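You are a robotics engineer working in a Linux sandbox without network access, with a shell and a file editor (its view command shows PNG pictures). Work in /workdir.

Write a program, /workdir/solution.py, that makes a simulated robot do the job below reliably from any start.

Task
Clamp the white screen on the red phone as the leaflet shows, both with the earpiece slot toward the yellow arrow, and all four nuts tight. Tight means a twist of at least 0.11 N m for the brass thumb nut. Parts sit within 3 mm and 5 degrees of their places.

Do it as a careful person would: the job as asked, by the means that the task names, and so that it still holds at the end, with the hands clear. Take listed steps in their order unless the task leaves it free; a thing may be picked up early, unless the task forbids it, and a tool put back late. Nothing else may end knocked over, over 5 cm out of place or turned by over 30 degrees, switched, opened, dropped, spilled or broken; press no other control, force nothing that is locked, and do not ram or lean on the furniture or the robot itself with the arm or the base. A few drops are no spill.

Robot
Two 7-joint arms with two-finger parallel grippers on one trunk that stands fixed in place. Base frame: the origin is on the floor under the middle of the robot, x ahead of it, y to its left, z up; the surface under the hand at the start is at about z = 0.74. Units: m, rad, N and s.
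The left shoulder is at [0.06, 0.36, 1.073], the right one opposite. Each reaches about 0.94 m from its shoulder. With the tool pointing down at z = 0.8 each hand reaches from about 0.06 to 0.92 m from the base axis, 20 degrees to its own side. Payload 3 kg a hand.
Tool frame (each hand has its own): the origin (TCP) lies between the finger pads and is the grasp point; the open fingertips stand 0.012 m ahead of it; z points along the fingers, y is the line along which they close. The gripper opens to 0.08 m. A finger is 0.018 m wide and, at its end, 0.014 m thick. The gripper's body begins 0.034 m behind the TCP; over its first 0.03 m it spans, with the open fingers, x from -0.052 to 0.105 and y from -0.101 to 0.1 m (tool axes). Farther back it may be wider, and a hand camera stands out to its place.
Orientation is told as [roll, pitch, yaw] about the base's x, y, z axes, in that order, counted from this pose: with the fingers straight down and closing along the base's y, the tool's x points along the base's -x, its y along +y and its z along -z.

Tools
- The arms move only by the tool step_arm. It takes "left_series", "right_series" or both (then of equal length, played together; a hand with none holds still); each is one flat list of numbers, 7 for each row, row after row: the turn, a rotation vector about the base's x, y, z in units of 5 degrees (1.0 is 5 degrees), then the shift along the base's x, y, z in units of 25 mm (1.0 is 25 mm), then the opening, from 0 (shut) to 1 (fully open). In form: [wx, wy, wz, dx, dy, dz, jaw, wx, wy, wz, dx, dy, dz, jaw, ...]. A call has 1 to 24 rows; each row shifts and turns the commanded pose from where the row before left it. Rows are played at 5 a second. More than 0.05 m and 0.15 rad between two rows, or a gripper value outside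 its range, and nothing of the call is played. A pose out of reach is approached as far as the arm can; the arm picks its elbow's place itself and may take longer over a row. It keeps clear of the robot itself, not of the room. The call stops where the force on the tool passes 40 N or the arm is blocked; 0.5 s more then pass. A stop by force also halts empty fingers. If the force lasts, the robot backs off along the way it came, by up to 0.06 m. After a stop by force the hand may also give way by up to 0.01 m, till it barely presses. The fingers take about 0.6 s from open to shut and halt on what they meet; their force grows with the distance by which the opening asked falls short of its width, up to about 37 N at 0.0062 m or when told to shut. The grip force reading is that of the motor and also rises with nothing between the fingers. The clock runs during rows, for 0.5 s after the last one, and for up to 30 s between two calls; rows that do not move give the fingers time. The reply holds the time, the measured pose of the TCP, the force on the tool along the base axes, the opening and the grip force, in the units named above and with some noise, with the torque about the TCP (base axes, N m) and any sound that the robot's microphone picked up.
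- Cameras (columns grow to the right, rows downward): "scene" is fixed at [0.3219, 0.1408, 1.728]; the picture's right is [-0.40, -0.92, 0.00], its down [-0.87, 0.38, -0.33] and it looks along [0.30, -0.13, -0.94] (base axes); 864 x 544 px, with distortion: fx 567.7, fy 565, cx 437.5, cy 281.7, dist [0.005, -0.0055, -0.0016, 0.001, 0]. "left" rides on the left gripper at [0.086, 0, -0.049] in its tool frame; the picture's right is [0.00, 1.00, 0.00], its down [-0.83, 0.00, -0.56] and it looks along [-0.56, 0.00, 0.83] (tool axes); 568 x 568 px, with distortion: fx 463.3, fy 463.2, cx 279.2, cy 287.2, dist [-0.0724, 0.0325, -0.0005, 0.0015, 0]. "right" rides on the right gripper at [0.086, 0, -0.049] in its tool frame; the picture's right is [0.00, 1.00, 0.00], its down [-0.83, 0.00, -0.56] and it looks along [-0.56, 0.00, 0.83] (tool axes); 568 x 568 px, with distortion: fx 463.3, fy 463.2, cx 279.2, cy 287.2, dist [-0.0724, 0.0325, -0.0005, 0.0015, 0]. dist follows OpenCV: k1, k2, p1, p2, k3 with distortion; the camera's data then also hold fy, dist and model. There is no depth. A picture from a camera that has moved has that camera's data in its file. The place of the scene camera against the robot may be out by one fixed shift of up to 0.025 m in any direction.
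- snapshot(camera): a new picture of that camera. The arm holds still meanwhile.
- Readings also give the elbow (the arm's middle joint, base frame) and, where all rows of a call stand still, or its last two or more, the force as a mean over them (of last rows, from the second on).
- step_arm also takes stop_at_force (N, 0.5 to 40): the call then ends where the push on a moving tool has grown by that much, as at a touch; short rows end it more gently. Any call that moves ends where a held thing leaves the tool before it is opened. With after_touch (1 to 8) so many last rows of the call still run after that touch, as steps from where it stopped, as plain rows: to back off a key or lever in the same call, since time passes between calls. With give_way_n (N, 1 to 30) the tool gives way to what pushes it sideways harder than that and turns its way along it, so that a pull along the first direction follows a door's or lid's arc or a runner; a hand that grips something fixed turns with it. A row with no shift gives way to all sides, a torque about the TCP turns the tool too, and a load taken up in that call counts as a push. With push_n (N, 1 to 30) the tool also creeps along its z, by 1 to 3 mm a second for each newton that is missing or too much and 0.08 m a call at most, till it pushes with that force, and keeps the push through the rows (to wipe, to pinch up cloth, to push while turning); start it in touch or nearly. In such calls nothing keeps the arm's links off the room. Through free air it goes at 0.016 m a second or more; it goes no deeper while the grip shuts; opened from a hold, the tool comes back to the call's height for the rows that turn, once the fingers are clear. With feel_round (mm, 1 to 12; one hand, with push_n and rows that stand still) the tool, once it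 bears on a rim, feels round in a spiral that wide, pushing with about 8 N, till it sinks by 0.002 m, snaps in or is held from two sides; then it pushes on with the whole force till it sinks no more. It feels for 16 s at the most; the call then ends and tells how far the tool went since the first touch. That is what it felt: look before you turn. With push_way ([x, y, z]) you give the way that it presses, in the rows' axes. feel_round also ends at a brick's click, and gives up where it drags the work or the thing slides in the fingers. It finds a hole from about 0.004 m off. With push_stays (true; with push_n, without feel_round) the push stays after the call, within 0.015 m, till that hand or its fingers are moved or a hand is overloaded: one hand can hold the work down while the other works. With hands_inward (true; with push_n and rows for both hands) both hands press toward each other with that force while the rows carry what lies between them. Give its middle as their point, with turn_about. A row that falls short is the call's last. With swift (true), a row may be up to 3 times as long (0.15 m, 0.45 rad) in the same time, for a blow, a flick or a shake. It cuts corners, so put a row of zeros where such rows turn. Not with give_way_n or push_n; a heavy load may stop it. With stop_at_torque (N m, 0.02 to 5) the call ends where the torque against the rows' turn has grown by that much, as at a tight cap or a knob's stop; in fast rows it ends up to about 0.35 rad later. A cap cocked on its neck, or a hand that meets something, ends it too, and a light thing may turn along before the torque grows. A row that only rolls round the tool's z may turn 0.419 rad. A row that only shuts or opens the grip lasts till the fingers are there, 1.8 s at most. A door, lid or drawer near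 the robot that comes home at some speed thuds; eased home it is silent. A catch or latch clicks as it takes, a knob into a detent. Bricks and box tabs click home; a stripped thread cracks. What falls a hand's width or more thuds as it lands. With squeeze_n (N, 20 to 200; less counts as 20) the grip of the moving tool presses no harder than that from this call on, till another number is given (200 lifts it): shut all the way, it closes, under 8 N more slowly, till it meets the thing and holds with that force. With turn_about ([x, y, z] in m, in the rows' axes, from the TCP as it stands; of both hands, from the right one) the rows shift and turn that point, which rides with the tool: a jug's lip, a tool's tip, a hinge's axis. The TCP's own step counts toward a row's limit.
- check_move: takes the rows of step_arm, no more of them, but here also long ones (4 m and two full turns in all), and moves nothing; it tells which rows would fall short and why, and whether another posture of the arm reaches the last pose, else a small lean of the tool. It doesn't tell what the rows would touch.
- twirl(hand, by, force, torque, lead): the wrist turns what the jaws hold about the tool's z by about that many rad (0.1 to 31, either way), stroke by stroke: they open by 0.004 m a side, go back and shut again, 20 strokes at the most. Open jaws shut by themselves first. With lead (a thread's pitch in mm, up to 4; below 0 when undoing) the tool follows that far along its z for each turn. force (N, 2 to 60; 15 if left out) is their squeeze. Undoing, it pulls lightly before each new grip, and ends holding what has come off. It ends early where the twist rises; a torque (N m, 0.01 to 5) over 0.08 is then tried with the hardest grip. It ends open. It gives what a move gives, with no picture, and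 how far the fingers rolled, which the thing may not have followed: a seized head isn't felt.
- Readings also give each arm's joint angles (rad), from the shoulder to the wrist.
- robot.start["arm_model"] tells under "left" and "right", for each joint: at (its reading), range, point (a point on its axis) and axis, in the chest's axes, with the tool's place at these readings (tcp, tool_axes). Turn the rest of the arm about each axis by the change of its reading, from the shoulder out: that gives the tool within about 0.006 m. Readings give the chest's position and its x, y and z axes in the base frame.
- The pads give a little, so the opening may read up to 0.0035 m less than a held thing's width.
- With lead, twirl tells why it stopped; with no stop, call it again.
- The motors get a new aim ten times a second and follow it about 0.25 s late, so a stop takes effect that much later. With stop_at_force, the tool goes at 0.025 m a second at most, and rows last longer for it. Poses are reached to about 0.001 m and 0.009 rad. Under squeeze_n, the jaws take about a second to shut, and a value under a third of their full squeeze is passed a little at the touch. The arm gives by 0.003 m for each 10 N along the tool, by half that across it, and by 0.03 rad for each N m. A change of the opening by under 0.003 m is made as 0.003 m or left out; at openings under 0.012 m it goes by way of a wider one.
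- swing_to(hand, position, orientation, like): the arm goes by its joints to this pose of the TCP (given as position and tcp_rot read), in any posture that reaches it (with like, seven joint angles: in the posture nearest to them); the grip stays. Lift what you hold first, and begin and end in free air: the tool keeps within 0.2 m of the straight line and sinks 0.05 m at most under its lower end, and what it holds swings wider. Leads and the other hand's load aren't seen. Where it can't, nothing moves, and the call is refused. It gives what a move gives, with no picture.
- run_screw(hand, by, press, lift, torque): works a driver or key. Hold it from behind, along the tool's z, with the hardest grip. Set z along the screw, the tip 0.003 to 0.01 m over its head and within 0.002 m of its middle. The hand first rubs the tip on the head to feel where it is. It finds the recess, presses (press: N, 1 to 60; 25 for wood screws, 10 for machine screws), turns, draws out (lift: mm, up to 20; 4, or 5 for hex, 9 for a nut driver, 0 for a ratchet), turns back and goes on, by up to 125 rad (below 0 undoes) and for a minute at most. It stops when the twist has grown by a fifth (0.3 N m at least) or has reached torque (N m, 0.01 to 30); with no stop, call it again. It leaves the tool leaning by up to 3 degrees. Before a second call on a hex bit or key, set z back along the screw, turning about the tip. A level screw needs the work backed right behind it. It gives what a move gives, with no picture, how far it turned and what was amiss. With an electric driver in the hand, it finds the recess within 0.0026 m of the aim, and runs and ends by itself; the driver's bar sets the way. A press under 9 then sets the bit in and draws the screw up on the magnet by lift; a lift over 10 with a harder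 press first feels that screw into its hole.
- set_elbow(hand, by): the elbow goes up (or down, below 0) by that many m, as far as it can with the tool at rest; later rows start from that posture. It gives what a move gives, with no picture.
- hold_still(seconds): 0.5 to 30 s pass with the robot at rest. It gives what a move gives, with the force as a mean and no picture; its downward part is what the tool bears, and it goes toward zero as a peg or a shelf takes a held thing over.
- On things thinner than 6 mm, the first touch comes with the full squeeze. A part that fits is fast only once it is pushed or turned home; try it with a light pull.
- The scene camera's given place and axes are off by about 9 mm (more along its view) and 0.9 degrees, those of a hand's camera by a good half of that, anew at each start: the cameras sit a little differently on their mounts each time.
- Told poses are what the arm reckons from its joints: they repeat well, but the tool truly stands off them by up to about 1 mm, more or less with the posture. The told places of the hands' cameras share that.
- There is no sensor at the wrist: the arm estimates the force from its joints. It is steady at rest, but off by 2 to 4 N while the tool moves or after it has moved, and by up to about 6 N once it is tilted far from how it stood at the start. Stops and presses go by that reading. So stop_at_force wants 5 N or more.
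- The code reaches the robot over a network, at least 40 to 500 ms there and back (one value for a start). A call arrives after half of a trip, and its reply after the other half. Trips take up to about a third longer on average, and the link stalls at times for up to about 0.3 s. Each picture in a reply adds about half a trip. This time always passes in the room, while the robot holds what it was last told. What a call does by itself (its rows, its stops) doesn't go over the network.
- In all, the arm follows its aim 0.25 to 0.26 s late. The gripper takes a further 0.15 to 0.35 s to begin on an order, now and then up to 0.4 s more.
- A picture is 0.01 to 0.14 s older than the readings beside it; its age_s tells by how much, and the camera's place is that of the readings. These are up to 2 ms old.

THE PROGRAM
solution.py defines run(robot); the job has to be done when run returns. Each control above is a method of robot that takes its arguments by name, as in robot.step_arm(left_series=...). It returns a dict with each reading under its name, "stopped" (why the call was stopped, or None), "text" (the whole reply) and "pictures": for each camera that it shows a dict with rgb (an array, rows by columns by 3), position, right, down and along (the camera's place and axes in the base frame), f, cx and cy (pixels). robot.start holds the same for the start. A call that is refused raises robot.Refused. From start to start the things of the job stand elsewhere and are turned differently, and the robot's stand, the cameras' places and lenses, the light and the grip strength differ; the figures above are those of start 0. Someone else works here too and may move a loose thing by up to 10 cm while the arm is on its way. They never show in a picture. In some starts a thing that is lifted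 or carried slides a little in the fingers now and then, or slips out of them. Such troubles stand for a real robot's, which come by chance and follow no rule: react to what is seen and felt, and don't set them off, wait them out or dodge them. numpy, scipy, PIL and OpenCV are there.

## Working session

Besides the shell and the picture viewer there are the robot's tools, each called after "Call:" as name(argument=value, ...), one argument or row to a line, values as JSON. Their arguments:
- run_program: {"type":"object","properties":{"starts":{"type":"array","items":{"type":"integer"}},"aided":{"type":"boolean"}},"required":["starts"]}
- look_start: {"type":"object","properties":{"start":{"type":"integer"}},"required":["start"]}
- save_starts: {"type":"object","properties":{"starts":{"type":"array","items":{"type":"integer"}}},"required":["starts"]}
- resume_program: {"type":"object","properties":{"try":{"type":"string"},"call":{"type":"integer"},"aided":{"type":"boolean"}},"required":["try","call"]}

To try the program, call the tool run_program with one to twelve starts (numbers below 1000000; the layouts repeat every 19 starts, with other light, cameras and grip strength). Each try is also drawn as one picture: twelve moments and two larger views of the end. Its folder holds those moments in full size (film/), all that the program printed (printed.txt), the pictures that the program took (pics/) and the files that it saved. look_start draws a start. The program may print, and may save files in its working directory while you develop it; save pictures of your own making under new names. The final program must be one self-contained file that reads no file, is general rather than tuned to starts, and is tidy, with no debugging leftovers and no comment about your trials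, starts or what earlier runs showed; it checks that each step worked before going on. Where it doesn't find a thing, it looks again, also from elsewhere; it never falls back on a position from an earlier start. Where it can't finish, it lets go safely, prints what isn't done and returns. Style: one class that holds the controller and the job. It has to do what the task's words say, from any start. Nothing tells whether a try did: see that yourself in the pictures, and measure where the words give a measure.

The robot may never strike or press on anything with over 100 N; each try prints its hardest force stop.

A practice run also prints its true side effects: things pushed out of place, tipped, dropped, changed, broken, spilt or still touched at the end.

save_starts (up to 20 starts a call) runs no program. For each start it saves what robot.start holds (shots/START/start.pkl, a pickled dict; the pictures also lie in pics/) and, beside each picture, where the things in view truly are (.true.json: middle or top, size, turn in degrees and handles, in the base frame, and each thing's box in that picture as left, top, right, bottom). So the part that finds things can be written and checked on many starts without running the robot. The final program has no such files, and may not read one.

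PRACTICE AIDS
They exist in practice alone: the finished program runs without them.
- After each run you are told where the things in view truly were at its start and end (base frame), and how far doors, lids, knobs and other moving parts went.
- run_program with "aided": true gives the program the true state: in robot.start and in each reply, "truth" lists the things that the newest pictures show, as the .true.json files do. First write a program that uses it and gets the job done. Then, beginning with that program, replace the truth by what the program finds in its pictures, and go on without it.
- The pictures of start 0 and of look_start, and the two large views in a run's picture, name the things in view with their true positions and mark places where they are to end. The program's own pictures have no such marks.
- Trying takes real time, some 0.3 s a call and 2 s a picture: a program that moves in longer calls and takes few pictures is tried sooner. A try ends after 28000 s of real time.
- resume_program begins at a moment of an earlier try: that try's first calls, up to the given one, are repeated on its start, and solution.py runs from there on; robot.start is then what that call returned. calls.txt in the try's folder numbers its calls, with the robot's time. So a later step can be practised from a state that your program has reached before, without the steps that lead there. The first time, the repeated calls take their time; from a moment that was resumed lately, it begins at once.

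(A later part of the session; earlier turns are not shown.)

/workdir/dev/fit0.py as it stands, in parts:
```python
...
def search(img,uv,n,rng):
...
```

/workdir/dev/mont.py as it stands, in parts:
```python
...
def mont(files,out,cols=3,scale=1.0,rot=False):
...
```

View /workdir/dev/m1.png

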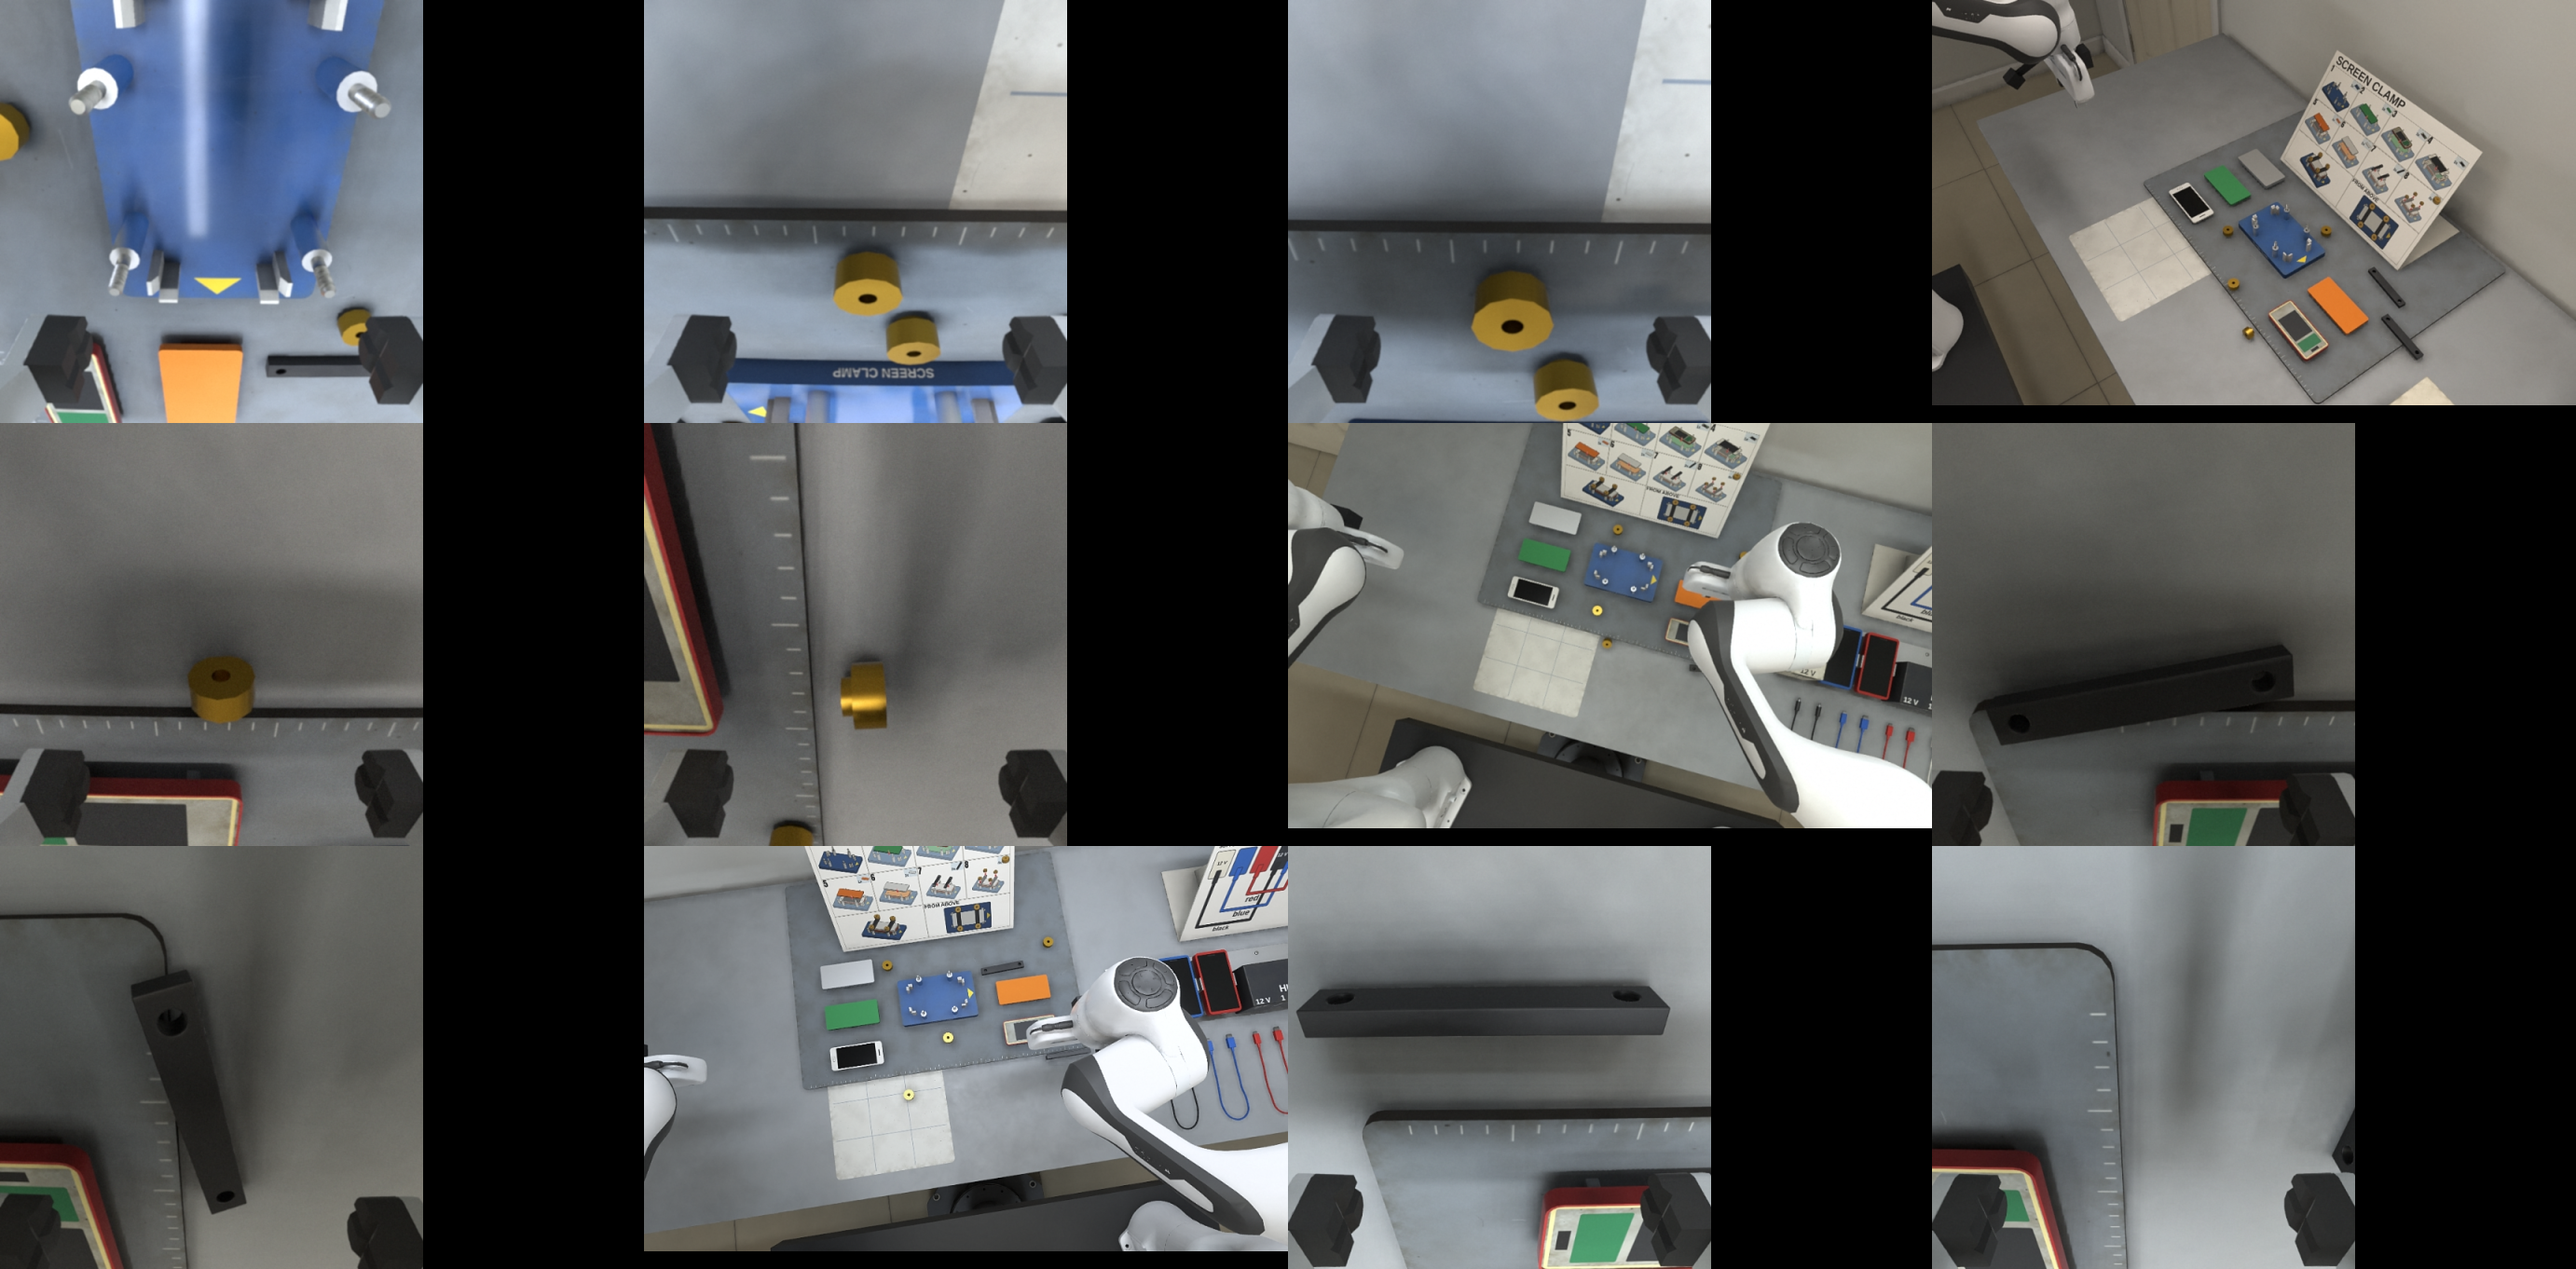

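```bash
cd /workdir; python3 - <<'E'
import pickle,cv2,sys,json,glob
sys.path.insert(0,'dev'); from mont import mont
seen=set()
for f in sorted(glob.glob('shots/*/pics/*.true.json')):
    s=int(f.split('/')[1])
    for t in json.load(open(f))['things']:
        c=t.get('centre')
        if t['name'] not in seen and c and c[1]<-.3 and 'nut' not in t['name'] and 'clamp' not in t['name']: seen.add(t['name']); print(s,t['name'],c,t.get('size'),t.get('yaw'))
S=pickle.load(open('runs/006_start0/shots.pkl','rb'))
mont([S[i]['pic']['rgb'][:,:,::-1].copy() for i in (0,3,9,12,18,21,27,39)],'dev/m1.png',4,.8)
E
ls runs/007_start0 runs/007_start0/film
```

```text
1 red lead [0.452, -0.612, 0.742] None None
1 blue lead [0.453, -0.496, 0.742] None None
1 red slim plug [0.557, -0.586, 0.744] [0.012, 0.008, 0.04] -90.0
1 blue wide plug [0.558, -0.522, 0.744] [0.016, 0.009, 0.042] -90.0
1 red wide plug [0.558, -0.638, 0.744] [0.016, 0.009, 0.042] -90.0
10 black barrel plug [0.458, -0.504, 0.745] [0.011, 0.011, 0.042] -90.0
1001 black lead [0.352, -0.48, 0.742] None None
13 blue slim plug [0.457, -0.57, 0.744] [0.012, 0.008, 0.04] -90.0
runs/007_start0:
calls.txt
film
film.png
pics
printed.txt
shots.pkl
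solution.py

runs/007_start0/film:
00_0s.png
01_26s.png
02_47s.png
03_63s.png
04_85s.png
05_112s.png
06_142s.png
07_180s.png
08_223s.png
09_314s.png
10_482s.png
11_664s.png
```

View /workdir/dev/m1.png

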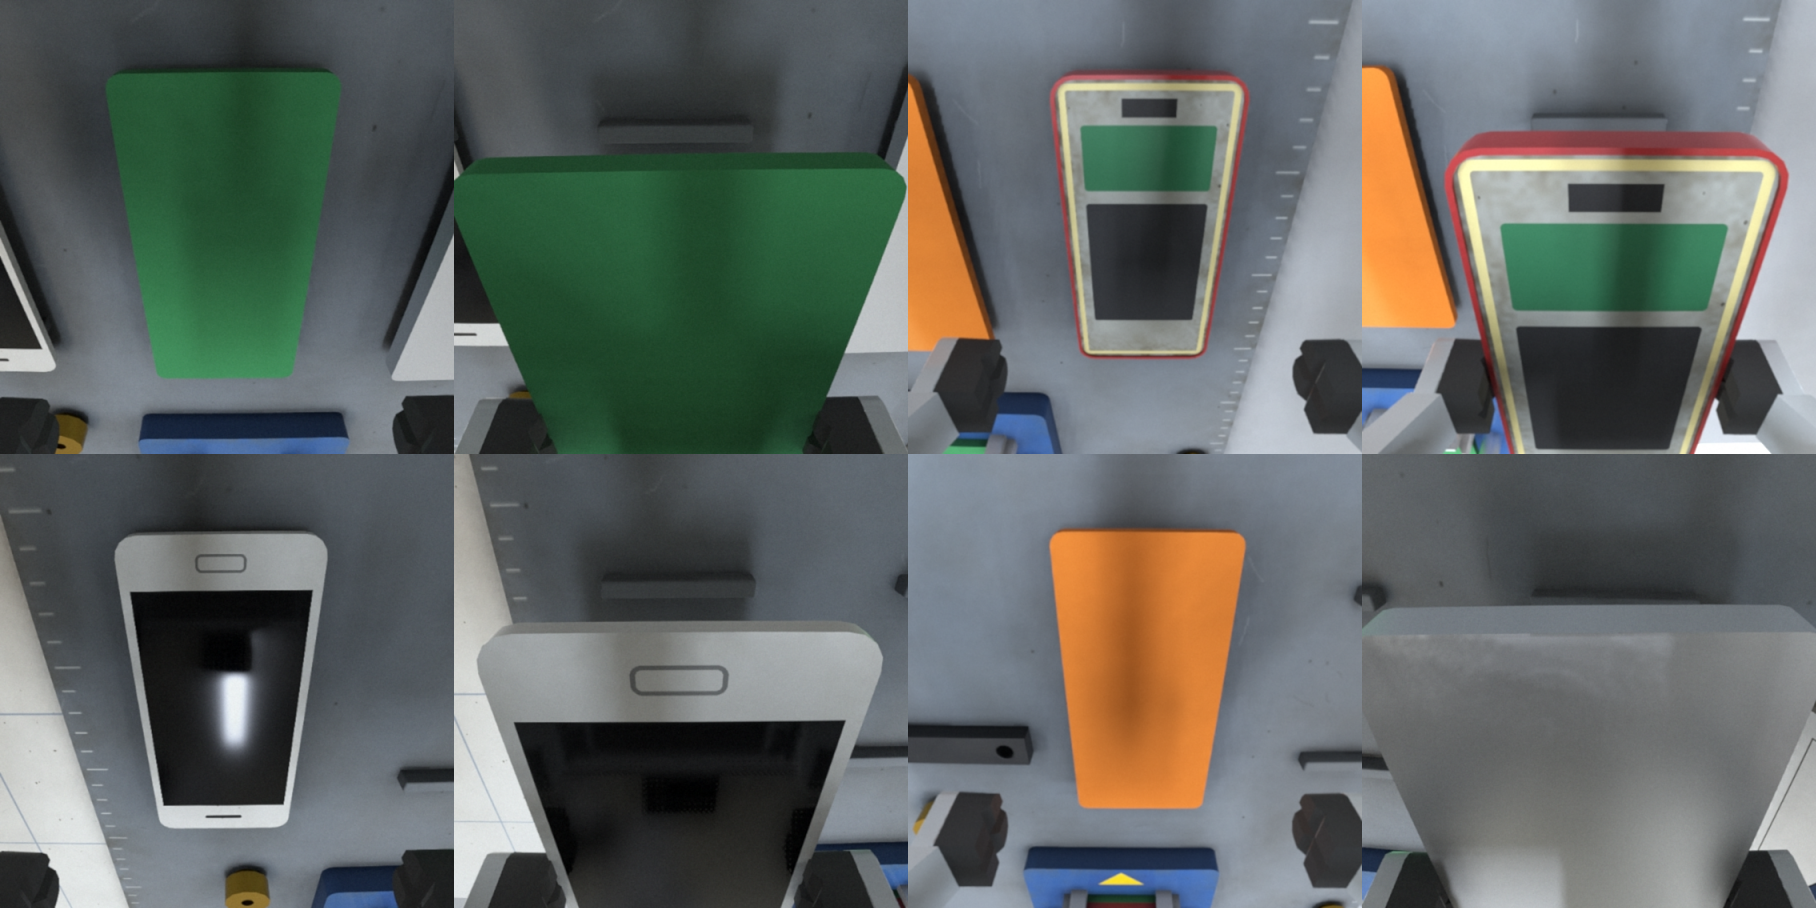

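```bash
mkdir -p /workdir/dev/src && cd /workdir/dev/src && cat > a_head.py <<'E'
"""Clamp the white screen on the red phone, as the leaflet shows.

The layers go into the clamp in the leaflet's order, the two bars go over the
studs, and the four thumb nuts are run down and then tightened crosswise.
Every place comes from the cameras. Poses are 4 x 4 matrices in the base frame;
a box is a pose with its half sizes. The clamp's own frame has x along the
yellow arrow and z up from the top of the work board.
"""
from itertools import product
from types import SimpleNamespace

import cv2
import numpy as np
from scipy.spatial.transform import Rotation

# The robot. SIDE is the sign of each arm's y.
SIDE = {"left": 1, "right": -1}
SHOULDER = np.array([0.06, 0.36, 1.073])
ARM_LENGTH, WRIST_BACK, WRIST_ASIDE = 0.7194, 0.207, 0.088
WRIST_MIDDLE, WRIST_RANGE = 0.785, 2.5
TIP, FULL_GAP = 0.012, 0.08
UP = np.array([0.0, 0.0, 1.0])
DOWN = np.diag([-1.0, 1.0, -1.0, 1.0])
# Gripper body, its plug, the camera and the flange: x, y and z limits in the tool frame.
HAND = [(-0.030, 0.030, -0.103, 0.103, -0.100, -0.032),
        (-0.054, 0.000, -0.022, 0.022, -0.100, -0.033),
        (0.000, 0.106, -0.022, 0.022, -0.120, -0.033),
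        (-0.052, 0.052, -0.052, 0.052, -0.250, -0.100)]

# The parts: x along the length (toward the earpiece), z up.
LAYERS = ("green pad", "phone", "screen", "orange pad", "plate")
SIZE = {"green pad": (0.124, 0.058, 0.005), "phone": (0.124, 0.058, 0.008),
        "screen": (0.121, 0.055, 0.003), "orange pad": (0.124, 0.058, 0.005),
        "plate": (0.124, 0.058, 0.008), "bar": (0.104, 0.016, 0.009),
        "nut": (0.0236, 0.0236, 0.015), "clamp": (0.180, 0.112, 0.014),
        "rest": (0.085, 0.050, 0.008)}
COUNT = {**dict.fromkeys(LAYERS, 1), "bar": 2, "nut": 4}
COLLAR_RADIUS, COLLAR_HEIGHT = 0.007, 0.004

# The fixture, in the clamp's frame.
TABLE_HEIGHT, BOARD_THICKNESS = 0.74, 0.006
BOARD = (-0.34, 0.34, -0.17, 0.35, -0.1, 0.0)
TABLE = (-2.0, 2.0, -2.0, 2.0, -0.1, -BOARD_THICKNESS)
NEXT_STATION = (0.44, 0.9, -0.15, 0.5, -0.1, 0.09)
STUDS = [(-0.036, -0.042), (0.036, 0.042), (0.036, -0.042), (-0.036, 0.042)]
SHOULDER_TOP, STUD_TOP, GUIDE_TOP = 0.042, 0.062, 0.038
LEAFLET_FOOT, LEAFLET_HALF_WIDTH, LEAFLET_SLANT, LEAFLET_LEAN = 0.1525, 0.21, 0.282, 0.35


def pose(position=(0, 0, 0), turn=(0, 0, 0)):
    """Poses from positions and rotation vectors (one or many)."""
    position, turn = np.broadcast_arrays(np.array(position, float), np.array(turn, float))
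    out = np.zeros(position.shape[:-1] + (4, 4))
    out[..., :3, :3] = Rotation.from_rotvec(turn.copy()).as_matrix()
    out[..., :3, 3] = position
    out[..., 3, 3] = 1
    return out


def heading(yaw, pitch=0.0, roll=0.0):
    """Tool orientations, counted from fingers down and closing along y."""
    angles = np.stack(np.broadcast_arrays(roll, pitch, yaw), -1)
    return pose(turn=Rotation.from_euler("xyz", angles).as_rotvec()) @ DOWN


def shifted(poses, by):
    out = poses.copy()
    out[..., :3, 3] += by
    return out


def carried(frame, points):
    """Points of a frame, in the frame's parent."""
    return np.asarray(points) @ frame[:3, :3].T + frame[:3, 3]


def turn_of(poses):
    return Rotation.from_matrix(poses[..., :3, :3]).as_rotvec()


def length(vectors):
    return np.linalg.norm(vectors, axis=-1)


def unit(vectors):
    return vectors / np.maximum(length(vectors), 1e-9)[..., None]


def dot(a, b):
    return np.sum(a * b, -1)


def angle_between(a, b):
    return np.arccos(np.clip(dot(unit(a), unit(b)), -1, 1))


def swing(a, b):
    """The shortest rotation vector that takes direction a to direction b."""
    return unit(np.cross(a, b)) * angle_between(a, b)[..., None]


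def wrapped(angle):
    return (angle + np.pi) % (2 * np.pi) - np.pi


def block(limits, frame=np.eye(4)):
    """A box from its x, y and z limits in a frame."""
    low, high = np.reshape(limits, (3, 2)).T
    return frame @ pose((low + high) / 2), (high - low) / 2


def separation(pose_a, half_a, pose_b, half_b):
    """Gaps between pairs of boxes along their best separating axis; below 0 they overlap."""
    r = pose_a[:, :3, :3].transpose(0, 2, 1) @ pose_b[:, :3, :3]
    t = np.einsum("nji,nj->ni", pose_a[:, :3, :3], pose_b[:, :3, 3] - pose_a[:, :3, 3])
    q = np.abs(r)
    faces_a = np.abs(t) - half_a - np.einsum("nij,nj->ni", q, half_b)
    faces_b = np.abs(np.einsum("ni,nij->nj", t, r)) - half_b - np.einsum("ni,nij->nj", half_a, q)
    i, j = [1, 2, 0], [2, 0, 1]
    edges = (np.abs(t[:, j, None] * r[:, i] - t[:, i, None] * r[:, j])
             - half_a[:, i, None] * q[:, j] - half_a[:, j, None] * q[:, i]
             - half_b[:, None, i] * q[:, :, j] - half_b[:, None, j] * q[:, :, i])
    edges = np.where(q < 0.999, edges / np.sqrt(np.maximum(1 - r * r, 1e-3)), -1.0)
    return np.max([faces_a.max(1), faces_b.max(1), edges.max((1, 2))], 0)


def room(poses, half, boxes, enough=0.03):
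    """The least gap between a box at each of the poses and the other boxes."""
    others, halves = np.array([b[0] for b in boxes]), np.array([b[1] for b in boxes])
    half = np.broadcast_to(half, (len(poses), 3))
    extent = np.einsum("nij,nj->ni", np.abs(poses[:, :3, :3]), half)
    extents = np.einsum("nij,nj->ni", np.abs(others[:, :3, :3]), halves)
    apart = np.abs(poses[:, None, :3, 3] - others[:, :3, 3]) - extent[:, None] - extents
    a, b = np.nonzero(apart.max(2) < enough)
    out = np.full(len(poses), enough)
    np.minimum.at(out, a, separation(poses[a], half[a], others[b], halves[b]))
    return out


def blocked(origins, points, boxes, share=1.0):
    """Whether a box lies on the first share of each line from the origins to the points."""
    hit = np.zeros(len(points), bool)
    for frame, half in boxes:
        start = (origins - frame[:3, 3]) @ frame[:3, :3]
        way = (points - origins) @ frame[:3, :3] + 1e-12
        one, two = (-half - start) / way, (half - start) / way
        enter, leave = np.minimum(one, two).max(1), np.maximum(one, two).min(1)
        hit |= (enter < leave) & (enter < share) & (leave > 0)
    return hit


E
cat > b_motion.py <<'E'
class ScreenClampJob:
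    """The controller and the job."""

    def __init__(self, robot):
        self.robot = robot
        self.state = robot.start
        self.hand = None
        self.aim = {hand: self.tool(hand) for hand in SIDE}
        self.gap = dict.fromkeys(SIDE, FULL_GAP)
        self.mount = {hand: np.linalg.inv(self.tool(hand))
                      @ self.told_place(robot.start["pictures"][hand]) for hand in SIDE}
        self.lens = {camera: np.eye(4) for camera in (*SIDE, "scene")}
        self.clamp = None
        self.clamp_for = {}
        self.leaflet = pose((0, LEAFLET_FOOT, 0))
        self.parts = []
        self.rests = []
        self.held = None

    # ---------------------------------------------------------------- the room

    def floor(self):
        return [block(BOARD, self.clamp), block(TABLE, self.clamp)]

    def leaflet_boxes(self):
        foot = self.clamp @ self.leaflet
        wide = LEAFLET_HALF_WIDTH + 0.004
        span = 2 * LEAFLET_SLANT * np.sin(LEAFLET_LEAN)
        return [block((-wide, wide, -0.002, 0.05, -0.05, LEAFLET_SLANT + 0.005),
                      foot @ pose(turn=(-LEAFLET_LEAN, 0, 0))),
                block((-wide, wide, -0.05, 0.002, -0.05, LEAFLET_SLANT + 0.005),
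                      foot @ pose((0, span, 0), (LEAFLET_LEAN, 0, 0)))]

    def clamp_boxes(self):
        limits = [(-0.09, 0.09, -0.056, 0.056, 0, SIZE["clamp"][2])]
        for x, y in STUDS:
            limits.append((x - 0.0065, x + 0.0065, y - 0.0065, y + 0.0065, 0, SHOULDER_TOP))
            limits.append((x - 0.003, x + 0.003, y - 0.003, y + 0.003, 0, STUD_TOP))
            for xs, ys in (((0.0626, 0.0676), (0.0203, 0.0296)), ((0.0533, 0.0626), (0.0296, 0.0346))):
                limits.append((*np.sort(np.sign(x) * np.array(xs)),
                               *np.sort(np.sign(y) * np.array(ys)), 0, GUIDE_TOP))
        return [block(limit, self.clamp) for limit in limits]

    def part_box(self, part, margin=0.0):
        """A part's box; the poses of parts are kept in the clamp's frame."""
        return self.clamp @ part.pose, np.array(SIZE[part.kind]) / 2 + margin

    def part_boxes(self, but=None, margin=0.0):
        return [self.part_box(part, margin) for part in self.parts
                if part is not but and part is not self.held and part.pose is not None]

    def obstacles(self, but=None):
        rests = [(self.clamp @ rest, np.array(SIZE["rest"]) / 2) for rest in self.rests]
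        return (self.floor() + self.leaflet_boxes() + self.clamp_boxes() + rests
                + self.part_boxes(but) + [block(NEXT_STATION, self.clamp)])

    # ----------------------------------------------------------------- the arms

    def tool(self, hand=None):
        """The measured pose of a hand's tool."""
        hand = hand or self.hand
        roll, pitch, yaw = self.state[hand + "_tcp_rot"]
        return shifted(heading(yaw, pitch, roll), self.state[hand + "_position"])

    def reading(self, name):
        return np.array(self.state[f"{self.hand}_{name}"])

    @staticmethod
    def posture(hand, tools):
        """For tool poses: the wrist's place, the reach to spare, the yaw, the lean and the last joint."""
        shoulder = SHOULDER * (1, SIDE[hand], 1)
        axis = tools[..., :3, 2]
        flange = tools[..., :3, 3] - WRIST_BACK * axis - shoulder
        wrist = flange - WRIST_ASIDE * unit(flange - axis * dot(flange, axis)[..., None])
        lean = swing(-UP, axis)
        upright = pose(turn=-lean) @ tools @ DOWN
        middle = np.arctan2(flange[..., 1], flange[..., 0]) - SIDE[hand] * WRIST_MIDDLE
        twist = wrapped(np.arctan2(upright[..., 1, 0], upright[..., 0, 0]) - middle)
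        return SimpleNamespace(wrist=wrist + shoulder, spare=ARM_LENGTH - length(wrist),
                               yaw=middle + twist, lean=lean, twist=twist)

    def reaches(self, hand, tools, spare=0.002):
        arm = self.posture(hand, tools)
        return (arm.spare > spare) & (np.abs(arm.twist) < WRIST_RANGE)

    @staticmethod
    def fingers(gap):
        """Limits of the finger tips and finger roots in the tool frame."""
        return [(-wide, wide, *sorted((side * gap / 2, side * (gap / 2 + thick))), back, front)
                for side in (-1, 1)
                for wide, thick, back, front in ((0.009, 0.014, -0.008, TIP), (0.011, 0.026, -0.034, -0.008))]

    def hand_room(self, hand, tools, gap, boxes):
        """The least gap to the boxes at each tool pose: that of the finger tips and that of the rest."""
        gaps = []
        for limits in self.fingers(gap) + HAND:
            frame, half = block(limits)
            gaps.append(room(tools @ frame, half, boxes))
        gaps.append(room(pose(self.posture(hand, tools).wrist), np.full(3, 0.06), boxes))
        return np.minimum(gaps[0], gaps[2]), np.min([gaps[1], *gaps[3:]], 0)

    def between(self, hand, start, end, step):
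        """Tool poses from start to end, turning the way that the wrist can."""
        one, two = self.posture(hand, start), self.posture(hand, end)
        turn = abs(two.yaw - one.yaw) + length(two.lean - one.lean)
        count = int(max(length(end[:3, 3] - start[:3, 3]) / step, turn / 0.13)) + 1
        share = np.arange(1, count + 1)[:, None] / count
        place = start[:3, 3] + share * (end[:3, 3] - start[:3, 3])
        return (pose(place, one.lean + share * (two.lean - one.lean))
                @ heading(one.yaw + share[:, 0] * (two.yaw - one.yaw)))

    def along(self, hand, corners, step):
        return np.concatenate([self.between(hand, a, b, step) for a, b in zip(corners, corners[1:])])

    def play(self, tools, **options):
        """Send the working hand through the poses; returns why it stopped, or None."""
        hand = self.hand
        for first in range(0, len(tools), 24):
            after = tools[first:first + 24]
            before = np.concatenate([self.aim[hand][None], after[:-1]])
            rows = np.column_stack([turn_of(after @ np.linalg.inv(before)) / np.radians(5),
                                    (after[:, :3, 3] - before[:, :3, 3]) / 0.025,
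                                    np.full(len(after), self.gap[hand] / FULL_GAP)])
            self.state = self.robot.step_arm(**{hand + "_series": rows.ravel().tolist()}, **options)
            self.aim[hand] = after[-1]
            if self.state["stopped"] or self.miss(after[-1]) > 0.0025:
                self.aim[hand] = self.tool()
            if self.state["stopped"]:
                return self.state["stopped"]
        return None

    def miss(self, goal):
        """How far the tool is from a pose, with its turn counted at 5 cm."""
        tool = self.tool()
        return max(length(tool[:3, 3] - goal[:3, 3]), 0.05 * length(turn_of(tool @ np.linalg.inv(goal))))

    def move(self, *corners, step=0.035, **options):
        return self.play(self.along(self.hand, [self.aim[self.hand], *corners], step), **options)

    def free_move(self, *corners, step=0.035):
        """A move that must meet nothing."""
        for _ in range(3):
            stopped = self.move(*corners, step=step)
            if stopped:
                raise RuntimeError(f"the {self.hand} arm stopped: {stopped}")
            if self.miss(corners[-1]) < 0.0025:
                return
            corners = corners[-1:]
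        raise RuntimeError(f"the {self.hand} arm fell short")

    def settle(self, goal):
        """Work the last fraction of a millimetre off."""
        for _ in range(4):
            if self.miss(goal) < 0.0004:
                return
            tool, aim = self.tool(), self.aim[self.hand]
            aim = pose(aim[:3, 3] + 0.6 * (goal[:3, 3] - tool[:3, 3]),
                       0.6 * turn_of(goal @ np.linalg.inv(tool))) @ pose(turn=turn_of(aim))
            self.play(np.array([aim, aim]))
            self.aim[self.hand] = goal

    def set_gap(self, gap, **options):
        self.gap[self.hand] = min(gap, FULL_GAP)
        return self.play(np.array([self.aim[self.hand]] * 2), **options)

    def travel(self, goal):
        """Go up, across and down to the goal, by the lowest way that is clear."""
        hand, start, boxes = self.hand, self.aim[self.hand], self.obstacles()
        best = None
        for height, back in product((0.09, 0.11, 0.14, 0.2), (0.0, 0.06, 0.14)):
            ends = [shifted(end, UP * max(self.clamp[2, 3] + height - end[2, 3], 0)) for end in (start, goal)]
            pulled = [shifted(end, -back * self.clamp[:3, 1]) for end in ends] if back else []
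            corners = [ends[0], *pulled, ends[1]]
            tools = self.along(hand, corners, 0.02)
            clear = np.min(self.hand_room(hand, tools, self.gap[hand], boxes))
            if self.held:
                clear = min(clear, room(tools @ self.held.hold, np.array(SIZE[self.held.kind]) / 2, boxes).min())
            if self.posture(hand, tools).spare.min() < -0.003:
                clear -= 0.02
            if best is None or clear > best[0]:
                best = clear, corners
            if clear > 0.008:
                break
        self.free_move(*best[1], goal)

    def park(self, hand):
        """Take a hand out of the way of the other one and of the scene camera."""
        self.hand = hand
        home = shifted(heading(0.0), (0.42, 0.6 * SIDE[hand], 1.02))
        if self.clamp is None:
            self.free_move(home)
        else:
            self.travel(shifted(heading(0.0), (0.5, 0.3 * SIDE[hand], 0.95)))
            self.free_move(home)
        self.hand = None

    def use(self, hand):
        if self.hand != hand:
            if self.hand:
                self.park(self.hand)
            self.hand = hand
            self.clamp = self.clamp_for.get(hand, self.clamp)

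E
cat > c_view.py <<'E'
    # -------------------------------------------------------------- the cameras

    @staticmethod
    def told_place(shot):
        axes = np.array([shot["right"], shot["down"], shot["along"]]).T
        return pose(shot["position"], Rotation.from_matrix(axes).as_rotvec())

    def picture(self, camera=None):
        camera = camera or self.hand
        shot = self.robot.snapshot(camera=camera)["pictures"][camera]
        view = SimpleNamespace(camera=camera, shot=shot, told=self.told_place(shot), fingers=[],
                               image=np.log(cv2.GaussianBlur(shot["rgb"].astype("f4"), (0, 0), 0.9) + 25))
        if camera in SIDE:
            view.tool = view.told @ np.linalg.inv(self.mount[camera])
            view.fingers = [block(limits, view.tool) for limits in self.fingers(self.state[camera + "_finger_gap"])]
        return view

    def eye(self, view):
        """Where a picture was truly taken from."""
        return view.told @ self.lens[view.camera]

    def viewpoint(self, hand, target, distance, earlier=(), but=None):
        """A clear tool pose from which the camera sees the target, unlike the earlier ones."""
        yaw, pitch = np.array(list(product(np.arange(24) * np.pi / 12, (-0.4, -0.15, 0.1, 0.3)))).T
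        tools = heading(yaw, pitch)
        tools = shifted(tools, target - tools[:, :3, :3] @ carried(self.mount[hand], (0, 0, distance)))
        eyes = (tools @ self.mount[hand])[:, :3, 3]
        boxes = self.obstacles(but)
        good = self.reaches(hand, tools, 0.02) & (tools[:, 2, 3] > self.clamp[2, 3] + 0.075)
        good &= np.min(self.hand_room(hand, tools, FULL_GAP, boxes), 0) > 0.015
        arm, now = self.posture(hand, tools), self.posture(hand, self.aim[hand])
        cost = 0.15 * np.abs(arm.yaw - now.yaw) + np.abs(pitch - 0.15) + 0.1 * np.abs(arm.twist)
        for offset in ((0.015, 0, 0), (-0.015, 0, 0), (0, 0.015, 0), (0, -0.015, 0)):
            cost += 0.5 * blocked(eyes, np.tile(target + offset, (len(eyes), 1)), boxes[2:], 0.9)
        for view in earlier:
            cost += 4 * np.maximum(0.45 - angle_between(eyes - target, view.told[:3, 3] - target), 0)
        return tools[np.argmin(np.where(good, cost, np.inf))] if good.any() else None

E
cat > ../collect.py <<'E'
import sys,pickle,time
src=''.join(open('/workdir/dev/src/'+f).read() for f in ('a_head.py','b_motion.py','c_view.py'))
exec(src)
NAMES={'green rubber pad':'green pad','red phone body':'phone','white phone screen':'screen','orange rubber pad':'orange pad','aluminium pressure plate':'plate','black clamp bar':'bar','brass thumb nut':'nut'}
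def run(robot):
    j=ScreenClampJob(robot); out=[]
    j.park('right'); j.park('left')
    o=robot.snapshot(camera='scene'); T=o['truth']
    T=T['things'] if isinstance(T,dict) else T
    def keep(tag,v): out.append(dict(tag=tag,camera=v.camera,shot=v.shot,gap=j.state[(j.hand or 'left')+'_finger_gap']))
    out.append(dict(tag='scene',camera='scene',shot=o['pictures']['scene'],truth=T,mount=j.mount))
    c=[t for t in T if t['name']=='blue screen clamp'][0]['centre']
    j.clamp=pose((c[0],c[1],.746),(0,0,-np.pi/2))
    for t in T:
        if t['name'] in NAMES:
            k=NAMES[t['name']]
            j.parts.append(SimpleNamespace(kind=k,truth=t,pose=np.linalg.inv(j.clamp)@pose(t['centre'],(0,0,np.radians(t['yaw']+(90 if k=='bar' else 0))))))
    print(len(j.parts))
    for hand in SIDE:
        j.use(hand); views=[]
        for d in (.26,.22,.22,.22,.26):
            g=j.viewpoint(hand,carried(j.clamp,(0,0,.02)),d,views)
            if g is None: print(hand,'no view',d); continue
            j.travel(g); v=j.picture(); views.append(v); keep(('clamp',hand),v)
            print(hand,np.round(j.state[hand+'_tcp_rot'],1),end=' ')
        for p in j.parts:
            P=(j.clamp@p.pose)[:3,3]
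            if (P[1]>0)!=(hand=='left'): continue
            views=[]
            for d in (.22,.19):
                g=j.viewpoint(hand,P,d,views,p)
                if g is None: print(hand,'no view',p.kind); continue
                j.travel(g); v=j.picture(); views.append(v); keep((p.kind,tuple(p.truth['centre'])),v)
    j.park(j.hand)
    print('t',j.state['t'],time.process_time())
    pickle.dump(out,open('data.pkl','wb'))
E
cd /workdir; cp dev/collect.py solution.py; (nohup sh -c 'for i in $(seq 60); do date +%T; top -b -n1 | head -14 | tail -11; sleep 20; done' > /tmp/top.log 2>&1 &)
```

```text
(no output)
```

Call:
run_program(
  starts=[1,2,4,13],
  aided=true,
)

```text
start 1: the program crashed; ended at 4 s after 3 calls; force stops 0; side effects: none; picture: runs/010_start1/film.png
truly, at the start (base frame, m): green rubber pad middle [0.759, 0.355, 0.756], turned -90.0 degrees; red phone body middle [0.659, -0.055, 0.758], turned -90.0 degrees; white phone screen middle [0.659, 0.355, 0.756], turned -90.0 degrees; orange rubber pad middle [0.759, -0.055, 0.756], turned -90.0 degrees; aluminium pressure plate middle [0.859, 0.355, 0.758], turned -90.0 degrees; black clamp bar middle [0.873, -0.077, 0.75], turned 175.0 degrees; black clamp bar middle [0.818, -0.178, 0.75], turned 177.0 degrees; brass thumb nut middle [0.615, 0.105, 0.753], turned 0.0 degrees; brass thumb nut middle [0.863, 0.107, 0.753], turned 28.0 degrees; brass thumb nut middle [0.683, 0.232, 0.753], turned 41.0 degrees; brass thumb nut middle [0.58, -0.004, 0.751], turned 95.0 degrees; red lead middle [0.452, -0.612, 0.742]; blue lead middle [0.453, -0.496, 0.742]; red slim plug middle [0.557, -0.586, 0.744], turned -90.0 degrees; blue wide plug middle [0.558, -0.522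, 0.744], turned -90.0 degrees; red wide plug middle [0.558, -0.638, 0.744], turned -90.0 degrees
truly, at the end (base frame, m): green rubber pad middle [0.759, 0.355, 0.756], turned -90.0 degrees; red phone body middle [0.659, -0.055, 0.758], turned -90.0 degrees; white phone screen middle [0.659, 0.355, 0.756], turned -90.0 degrees; orange rubber pad middle [0.759, -0.055, 0.756], turned -90.0 degrees; aluminium pressure plate middle [0.859, 0.355, 0.758], turned -90.0 degrees; black clamp bar middle [0.873, -0.077, 0.75], turned 175.0 degrees; black clamp bar middle [0.818, -0.178, 0.75], turned 177.0 degrees; brass thumb nut middle [0.615, 0.105, 0.753], turned 0.0 degrees; brass thumb nut middle [0.863, 0.107, 0.753], turned 28.0 degrees; brass thumb nut middle [0.683, 0.232, 0.753], turned 41.0 degrees; brass thumb nut middle [0.58, -0.004, 0.751], turned 95.0 degrees; red lead middle [0.452, -0.612, 0.742]; blue lead middle [0.453, -0.496, 0.742]; red slim plug middle [0.557, -0.586, 0.744], turned -90.0 degrees; red wide plug middle [0.558, -0.638, 0.744], turned -90.0 degrees; blue wide plug middle [0.558, -0.522, 0.744], turned -90.0 degrees
Traceback (most recent call last):
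  File "solution.py", line 12, in run
    c=[t for t in T if t['name']=='blue screen clamp'][0]['centre']
      ~~~~~~~~~~~~~~~~~~~~~~~~~~~~~~~~~~~~~~~~~~~~~~~~^^^
IndexError: list index out of range

start 2: the program crashed; ended at 7 s after 3 calls; force stops 0; side effects: none; picture: runs/010_start2/film.png
truly, at the start (base frame, m): green rubber pad middle [0.659, 0.255, 0.756], turned -90.0 degrees; red phone body middle [0.559, -0.155, 0.758], turned -90.0 degrees; white phone screen middle [0.559, 0.255, 0.756], turned -90.0 degrees; orange rubber pad middle [0.659, -0.155, 0.756], turned -90.0 degrees; aluminium pressure plate middle [0.759, 0.255, 0.758], turned -90.0 degrees; black clamp bar middle [0.684, -0.274, 0.75], turned -90.0 degrees; black clamp bar middle [0.489, -0.224, 0.748], turned 12.0 degrees; brass thumb nut middle [0.773, 0.093, 0.753], turned 6.0 degrees; brass thumb nut middle [0.486, 0.042, 0.75], turned 80.0 degrees; brass thumb nut middle [0.556, 0.087, 0.753], turned -108.0 degrees; brass thumb nut middle [0.79, -0.236, 0.754], turned -140.0 degrees; blue screen clamp middle [0.669, 0.05, 0.777], turned -90.0 degrees; grey work board middle [0.759, 0.05, 0.747], turned -90.0 degrees; leaflet middle [0.918, 0.05, 0.879], turned -90.0 degrees; black barrel plug middle [0.458, -0.454, 0.745], turned -90.0 degrees
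truly, at the end (base frame, m): green rubber pad middle [0.659, 0.255, 0.756], turned -90.0 degrees; red phone body middle [0.559, -0.155, 0.758], turned -90.0 degrees; white phone screen middle [0.559, 0.255, 0.756], turned -90.0 degrees; orange rubber pad middle [0.659, -0.155, 0.756], turned -90.0 degrees; aluminium pressure plate middle [0.759, 0.255, 0.758], turned -90.0 degrees; black clamp bar middle [0.684, -0.274, 0.75], turned -90.0 degrees; black clamp bar middle [0.489, -0.224, 0.748], turned 12.0 degrees; brass thumb nut middle [0.773, 0.093, 0.753], turned 6.0 degrees; brass thumb nut middle [0.486, 0.042, 0.75], turned 80.0 degrees; brass thumb nut middle [0.556, 0.087, 0.753], turned -108.0 degrees; brass thumb nut middle [0.79, -0.236, 0.754], turned -140.0 degrees; blue wide plug middle [0.458, -0.622, 0.744], turned -90.0 degrees; blue slim plug middle [0.457, -0.57, 0.744], turned -90.0 degrees; blue lead middle [0.353, -0.596, 0.742]; red slim plug middle [0.457, -0.686, 0.744], turned -90.0 degrees; black barrel plug middle [0.458, -0.506, 0.745], turned -90.0 degrees
Traceback (most recent call last):
  File "solution.py", line 12, in run
    c=[t for t in T if t['name']=='blue screen clamp'][0]['centre']
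      ~~~~~~~~~~~~~~~~~~~~~~~~~~~~~~~~~~~~~~~~~~~~~~~~^^^
IndexError: list index out of range

start 4: the program crashed; ended at 7 s after 3 calls; force stops 0; side effects: none; picture: runs/010_start4/film.png
truly, at the start (base frame, m): green rubber pad middle [0.659, 0.205, 0.756], turned -90.0 degrees; red phone body middle [0.559, -0.205, 0.758], turned -90.0 degrees; white phone screen middle [0.559, 0.205, 0.756], turned -90.0 degrees; orange rubber pad middle [0.659, -0.205, 0.756], turned -90.0 degrees; aluminium pressure plate middle [0.759, 0.205, 0.758], turned -90.0 degrees; black clamp bar middle [0.781, -0.074, 0.75], turned 168.0 degrees; black clamp bar middle [0.811, -0.31, 0.75], turned -144.0 degrees; brass thumb nut middle [0.416, -0.05, 0.747], turned 88.0 degrees; brass thumb nut middle [0.768, 0.045, 0.753], turned -105.0 degrees; brass thumb nut middle [0.593, 0.118, 0.753], turned -169.0 degrees; brass thumb nut middle [0.492, -0.124, 0.75], turned 145.0 degrees; blue screen clamp middle [0.669, 0.0, 0.777], turned -90.0 degrees; grey work board middle [0.759, 0.0, 0.747], turned -90.0 degrees
truly, at the end (base frame, m): green rubber pad middle [0.659, 0.205, 0.756], turned -90.0 degrees; red phone body middle [0.559, -0.205, 0.758], turned -90.0 degrees; white phone screen middle [0.559, 0.205, 0.756], turned -90.0 degrees; orange rubber pad middle [0.659, -0.205, 0.756], turned -90.0 degrees; aluminium pressure plate middle [0.759, 0.205, 0.758], turned -90.0 degrees; black clamp bar middle [0.781, -0.074, 0.75], turned 168.0 degrees; black clamp bar middle [0.811, -0.31, 0.75], turned -144.0 degrees; brass thumb nut middle [0.416, -0.05, 0.747], turned 88.0 degrees; brass thumb nut middle [0.768, 0.045, 0.753], turned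 -105.0 degrees; brass thumb nut middle [0.593, 0.118, 0.753], turned -169.0 degrees; brass thumb nut middle [0.492, -0.124, 0.75], turned 145.0 degrees; blue slim plug middle [0.457, -0.62, 0.744], turned -90.0 degrees; black barrel plug middle [0.458, -0.556, 0.745], turned -90.0 degrees; blue wide plug middle [0.458, -0.672, 0.744], turned -90.0 degrees; blue lead middle [0.353, -0.646, 0.742]; black barrel plug middle [0.458, -0.504, 0.745], turned -90.0 degrees
Traceback (most recent call last):
  File "solution.py", line 12, in run
    c=[t for t in T if t['name']=='blue screen clamp'][0]['centre']
      ~~~~~~~~~~~~~~~~~~~~~~~~~~~~~~~~~~~~~~~~~~~~~~~~^^^
IndexError: list index out of range

start 13: the program crashed; ended at 6 s after 3 calls; force stops 0; side effects: none; picture: runs/010_start13/film.png
truly, at the start (base frame, m): green rubber pad middle [0.659, 0.255, 0.756], turned -90.0 degrees; red phone body middle [0.559, -0.155, 0.758], turned -90.0 degrees; white phone screen middle [0.559, 0.255, 0.756], turned -90.0 degrees; orange rubber pad middle [0.659, -0.155, 0.756], turned -90.0 degrees; aluminium pressure plate middle [0.759, 0.255, 0.758], turned -90.0 degrees; black clamp bar middle [0.723, -0.116, 0.75], turned -177.0 degrees; black clamp bar middle [0.489, -0.234, 0.748], turned 178.0 degrees; brass thumb nut middle [0.768, 0.158, 0.753], turned -66.0 degrees; brass thumb nut middle [0.451, 0.148, 0.747], turned 26.0 degrees; brass thumb nut middle [0.569, 0.039, 0.753], turned 11.0 degrees; brass thumb nut middle [0.769, -0.236, 0.753], turned 47.0 degrees; blue screen clamp middle [0.669, 0.05, 0.777], turned -90.0 degrees; black lead middle [0.352, -0.48, 0.742]; grey work board middle [0.759, 0.05, 0.747], turned -90.0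 degrees; blue slim plug middle [0.457, -0.57, 0.744], turned -90.0 degrees
truly, at the end (base frame, m): green rubber pad middle [0.659, 0.255, 0.756], turned -90.0 degrees; red phone body middle [0.559, -0.155, 0.758], turned -90.0 degrees; white phone screen middle [0.559, 0.255, 0.756], turned -90.0 degrees; orange rubber pad middle [0.659, -0.155, 0.756], turned -90.0 degrees; aluminium pressure plate middle [0.759, 0.255, 0.758], turned -90.0 degrees; black clamp bar middle [0.723, -0.116, 0.75], turned -177.0 degrees; black clamp bar middle [0.489, -0.234, 0.748], turned 178.0 degrees; brass thumb nut middle [0.768, 0.158, 0.753], turned -66.0 degrees; brass thumb nut middle [0.451, 0.148, 0.747], turned 26.0 degrees; brass thumb nut middle [0.569, 0.039, 0.753], turned 11.0 degrees; brass thumb nut middle [0.769, -0.236, 0.753], turned 47.0 degrees; blue wide plug middle [0.458, -0.622, 0.744], turned -90.0 degrees; blue slim plug middle [0.457, -0.57, 0.744], turned -90.0 degrees; blue lead middle [0.352, -0.596, 0.742]; red slim plug middle [0.457, -0.686, 0.744], turned -90.0 degrees; black barrel plug middle [0.458, -0.506, 0.745], turned -90.0 degrees
Traceback (most recent call last):
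  File "solution.py", line 12, in run
    c=[t for t in T if t['name']=='blue screen clamp'][0]['centre']
      ~~~~~~~~~~~~~~~~~~~~~~~~~~~~~~~~~~~~~~~~~~~~~~~~^^^
IndexError: list index out of range
```

```bash
cd /workdir; cat > dev/truth.py <<'E'
import json,os,re
CL={**{k:(.669,0) for k in (0,4,7,10,11)},**{k:(.669,.05) for k in (2,6,9,13,14,15,16,17)},3:(.669,.1),8:(.669,-.05),12:(.669,-.05),5:(.719,0),1:(.769,.15),18:(.769,.1)}
NAMES={'green rubber pad':'green pad','red phone body':'phone','white phone screen':'screen','orange rubber pad':'orange pad','aluminium pressure plate':'plate','black clamp bar':'bar','brass thumb nut':'nut'}
def layout(s):
    s%=19; T={}
    for ss in [x for x in list(range(23))+[37,39,1001,1002] if x%19==s]:
        for c in ('scene','left','right'):
            for t in json.load(open(f'/workdir/shots/{ss}/pics/000_{c}.true.json'))['things']:
                if t['name'] in NAMES: T[(t['name'],tuple(round(x,2) for x in t['centre'][:2]))]=dict(t,kind=NAMES[t['name']])
    return CL[s],list(T.values())
def start_number(): return int(re.search(r'start(\d+)',os.getcwd()).group(1))
if __name__=='__main__': print([len(layout(s)[1]) for s in range(19)])
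E
python3 dev/truth.py
python3 - <<'E'
s=open('/workdir/dev/collect.py').read()
s=s.replace("""    o=robot.snapshot(camera='scene'); T=o['truth']
    T=T['things'] if isinstance(T,dict) else T
""","""    o=robot.snapshot(camera='scene'); sys.path.insert(0,'/workdir/dev'); import truth; c,T=truth.layout(truth.start_number())
""").replace("""    c=[t for t in T if t['name']=='blue screen clamp'][0]['centre']
""","")
open('/workdir/dev/collect.py','w').write(s)
E
cp dev/collect.py solution.py; pkill -f top.log; (nohup sh -c 'for i in $(seq 40); do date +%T; top -b -n1 | head -14 | tail -11; sleep 20; done' > /tmp/top.log 2>&1 &)
```

```text
[11, 11, 11, 11, 11, 11, 11, 11, 11, 11, 11, 11, 11, 11, 11, 11, 11, 11, 11]
```

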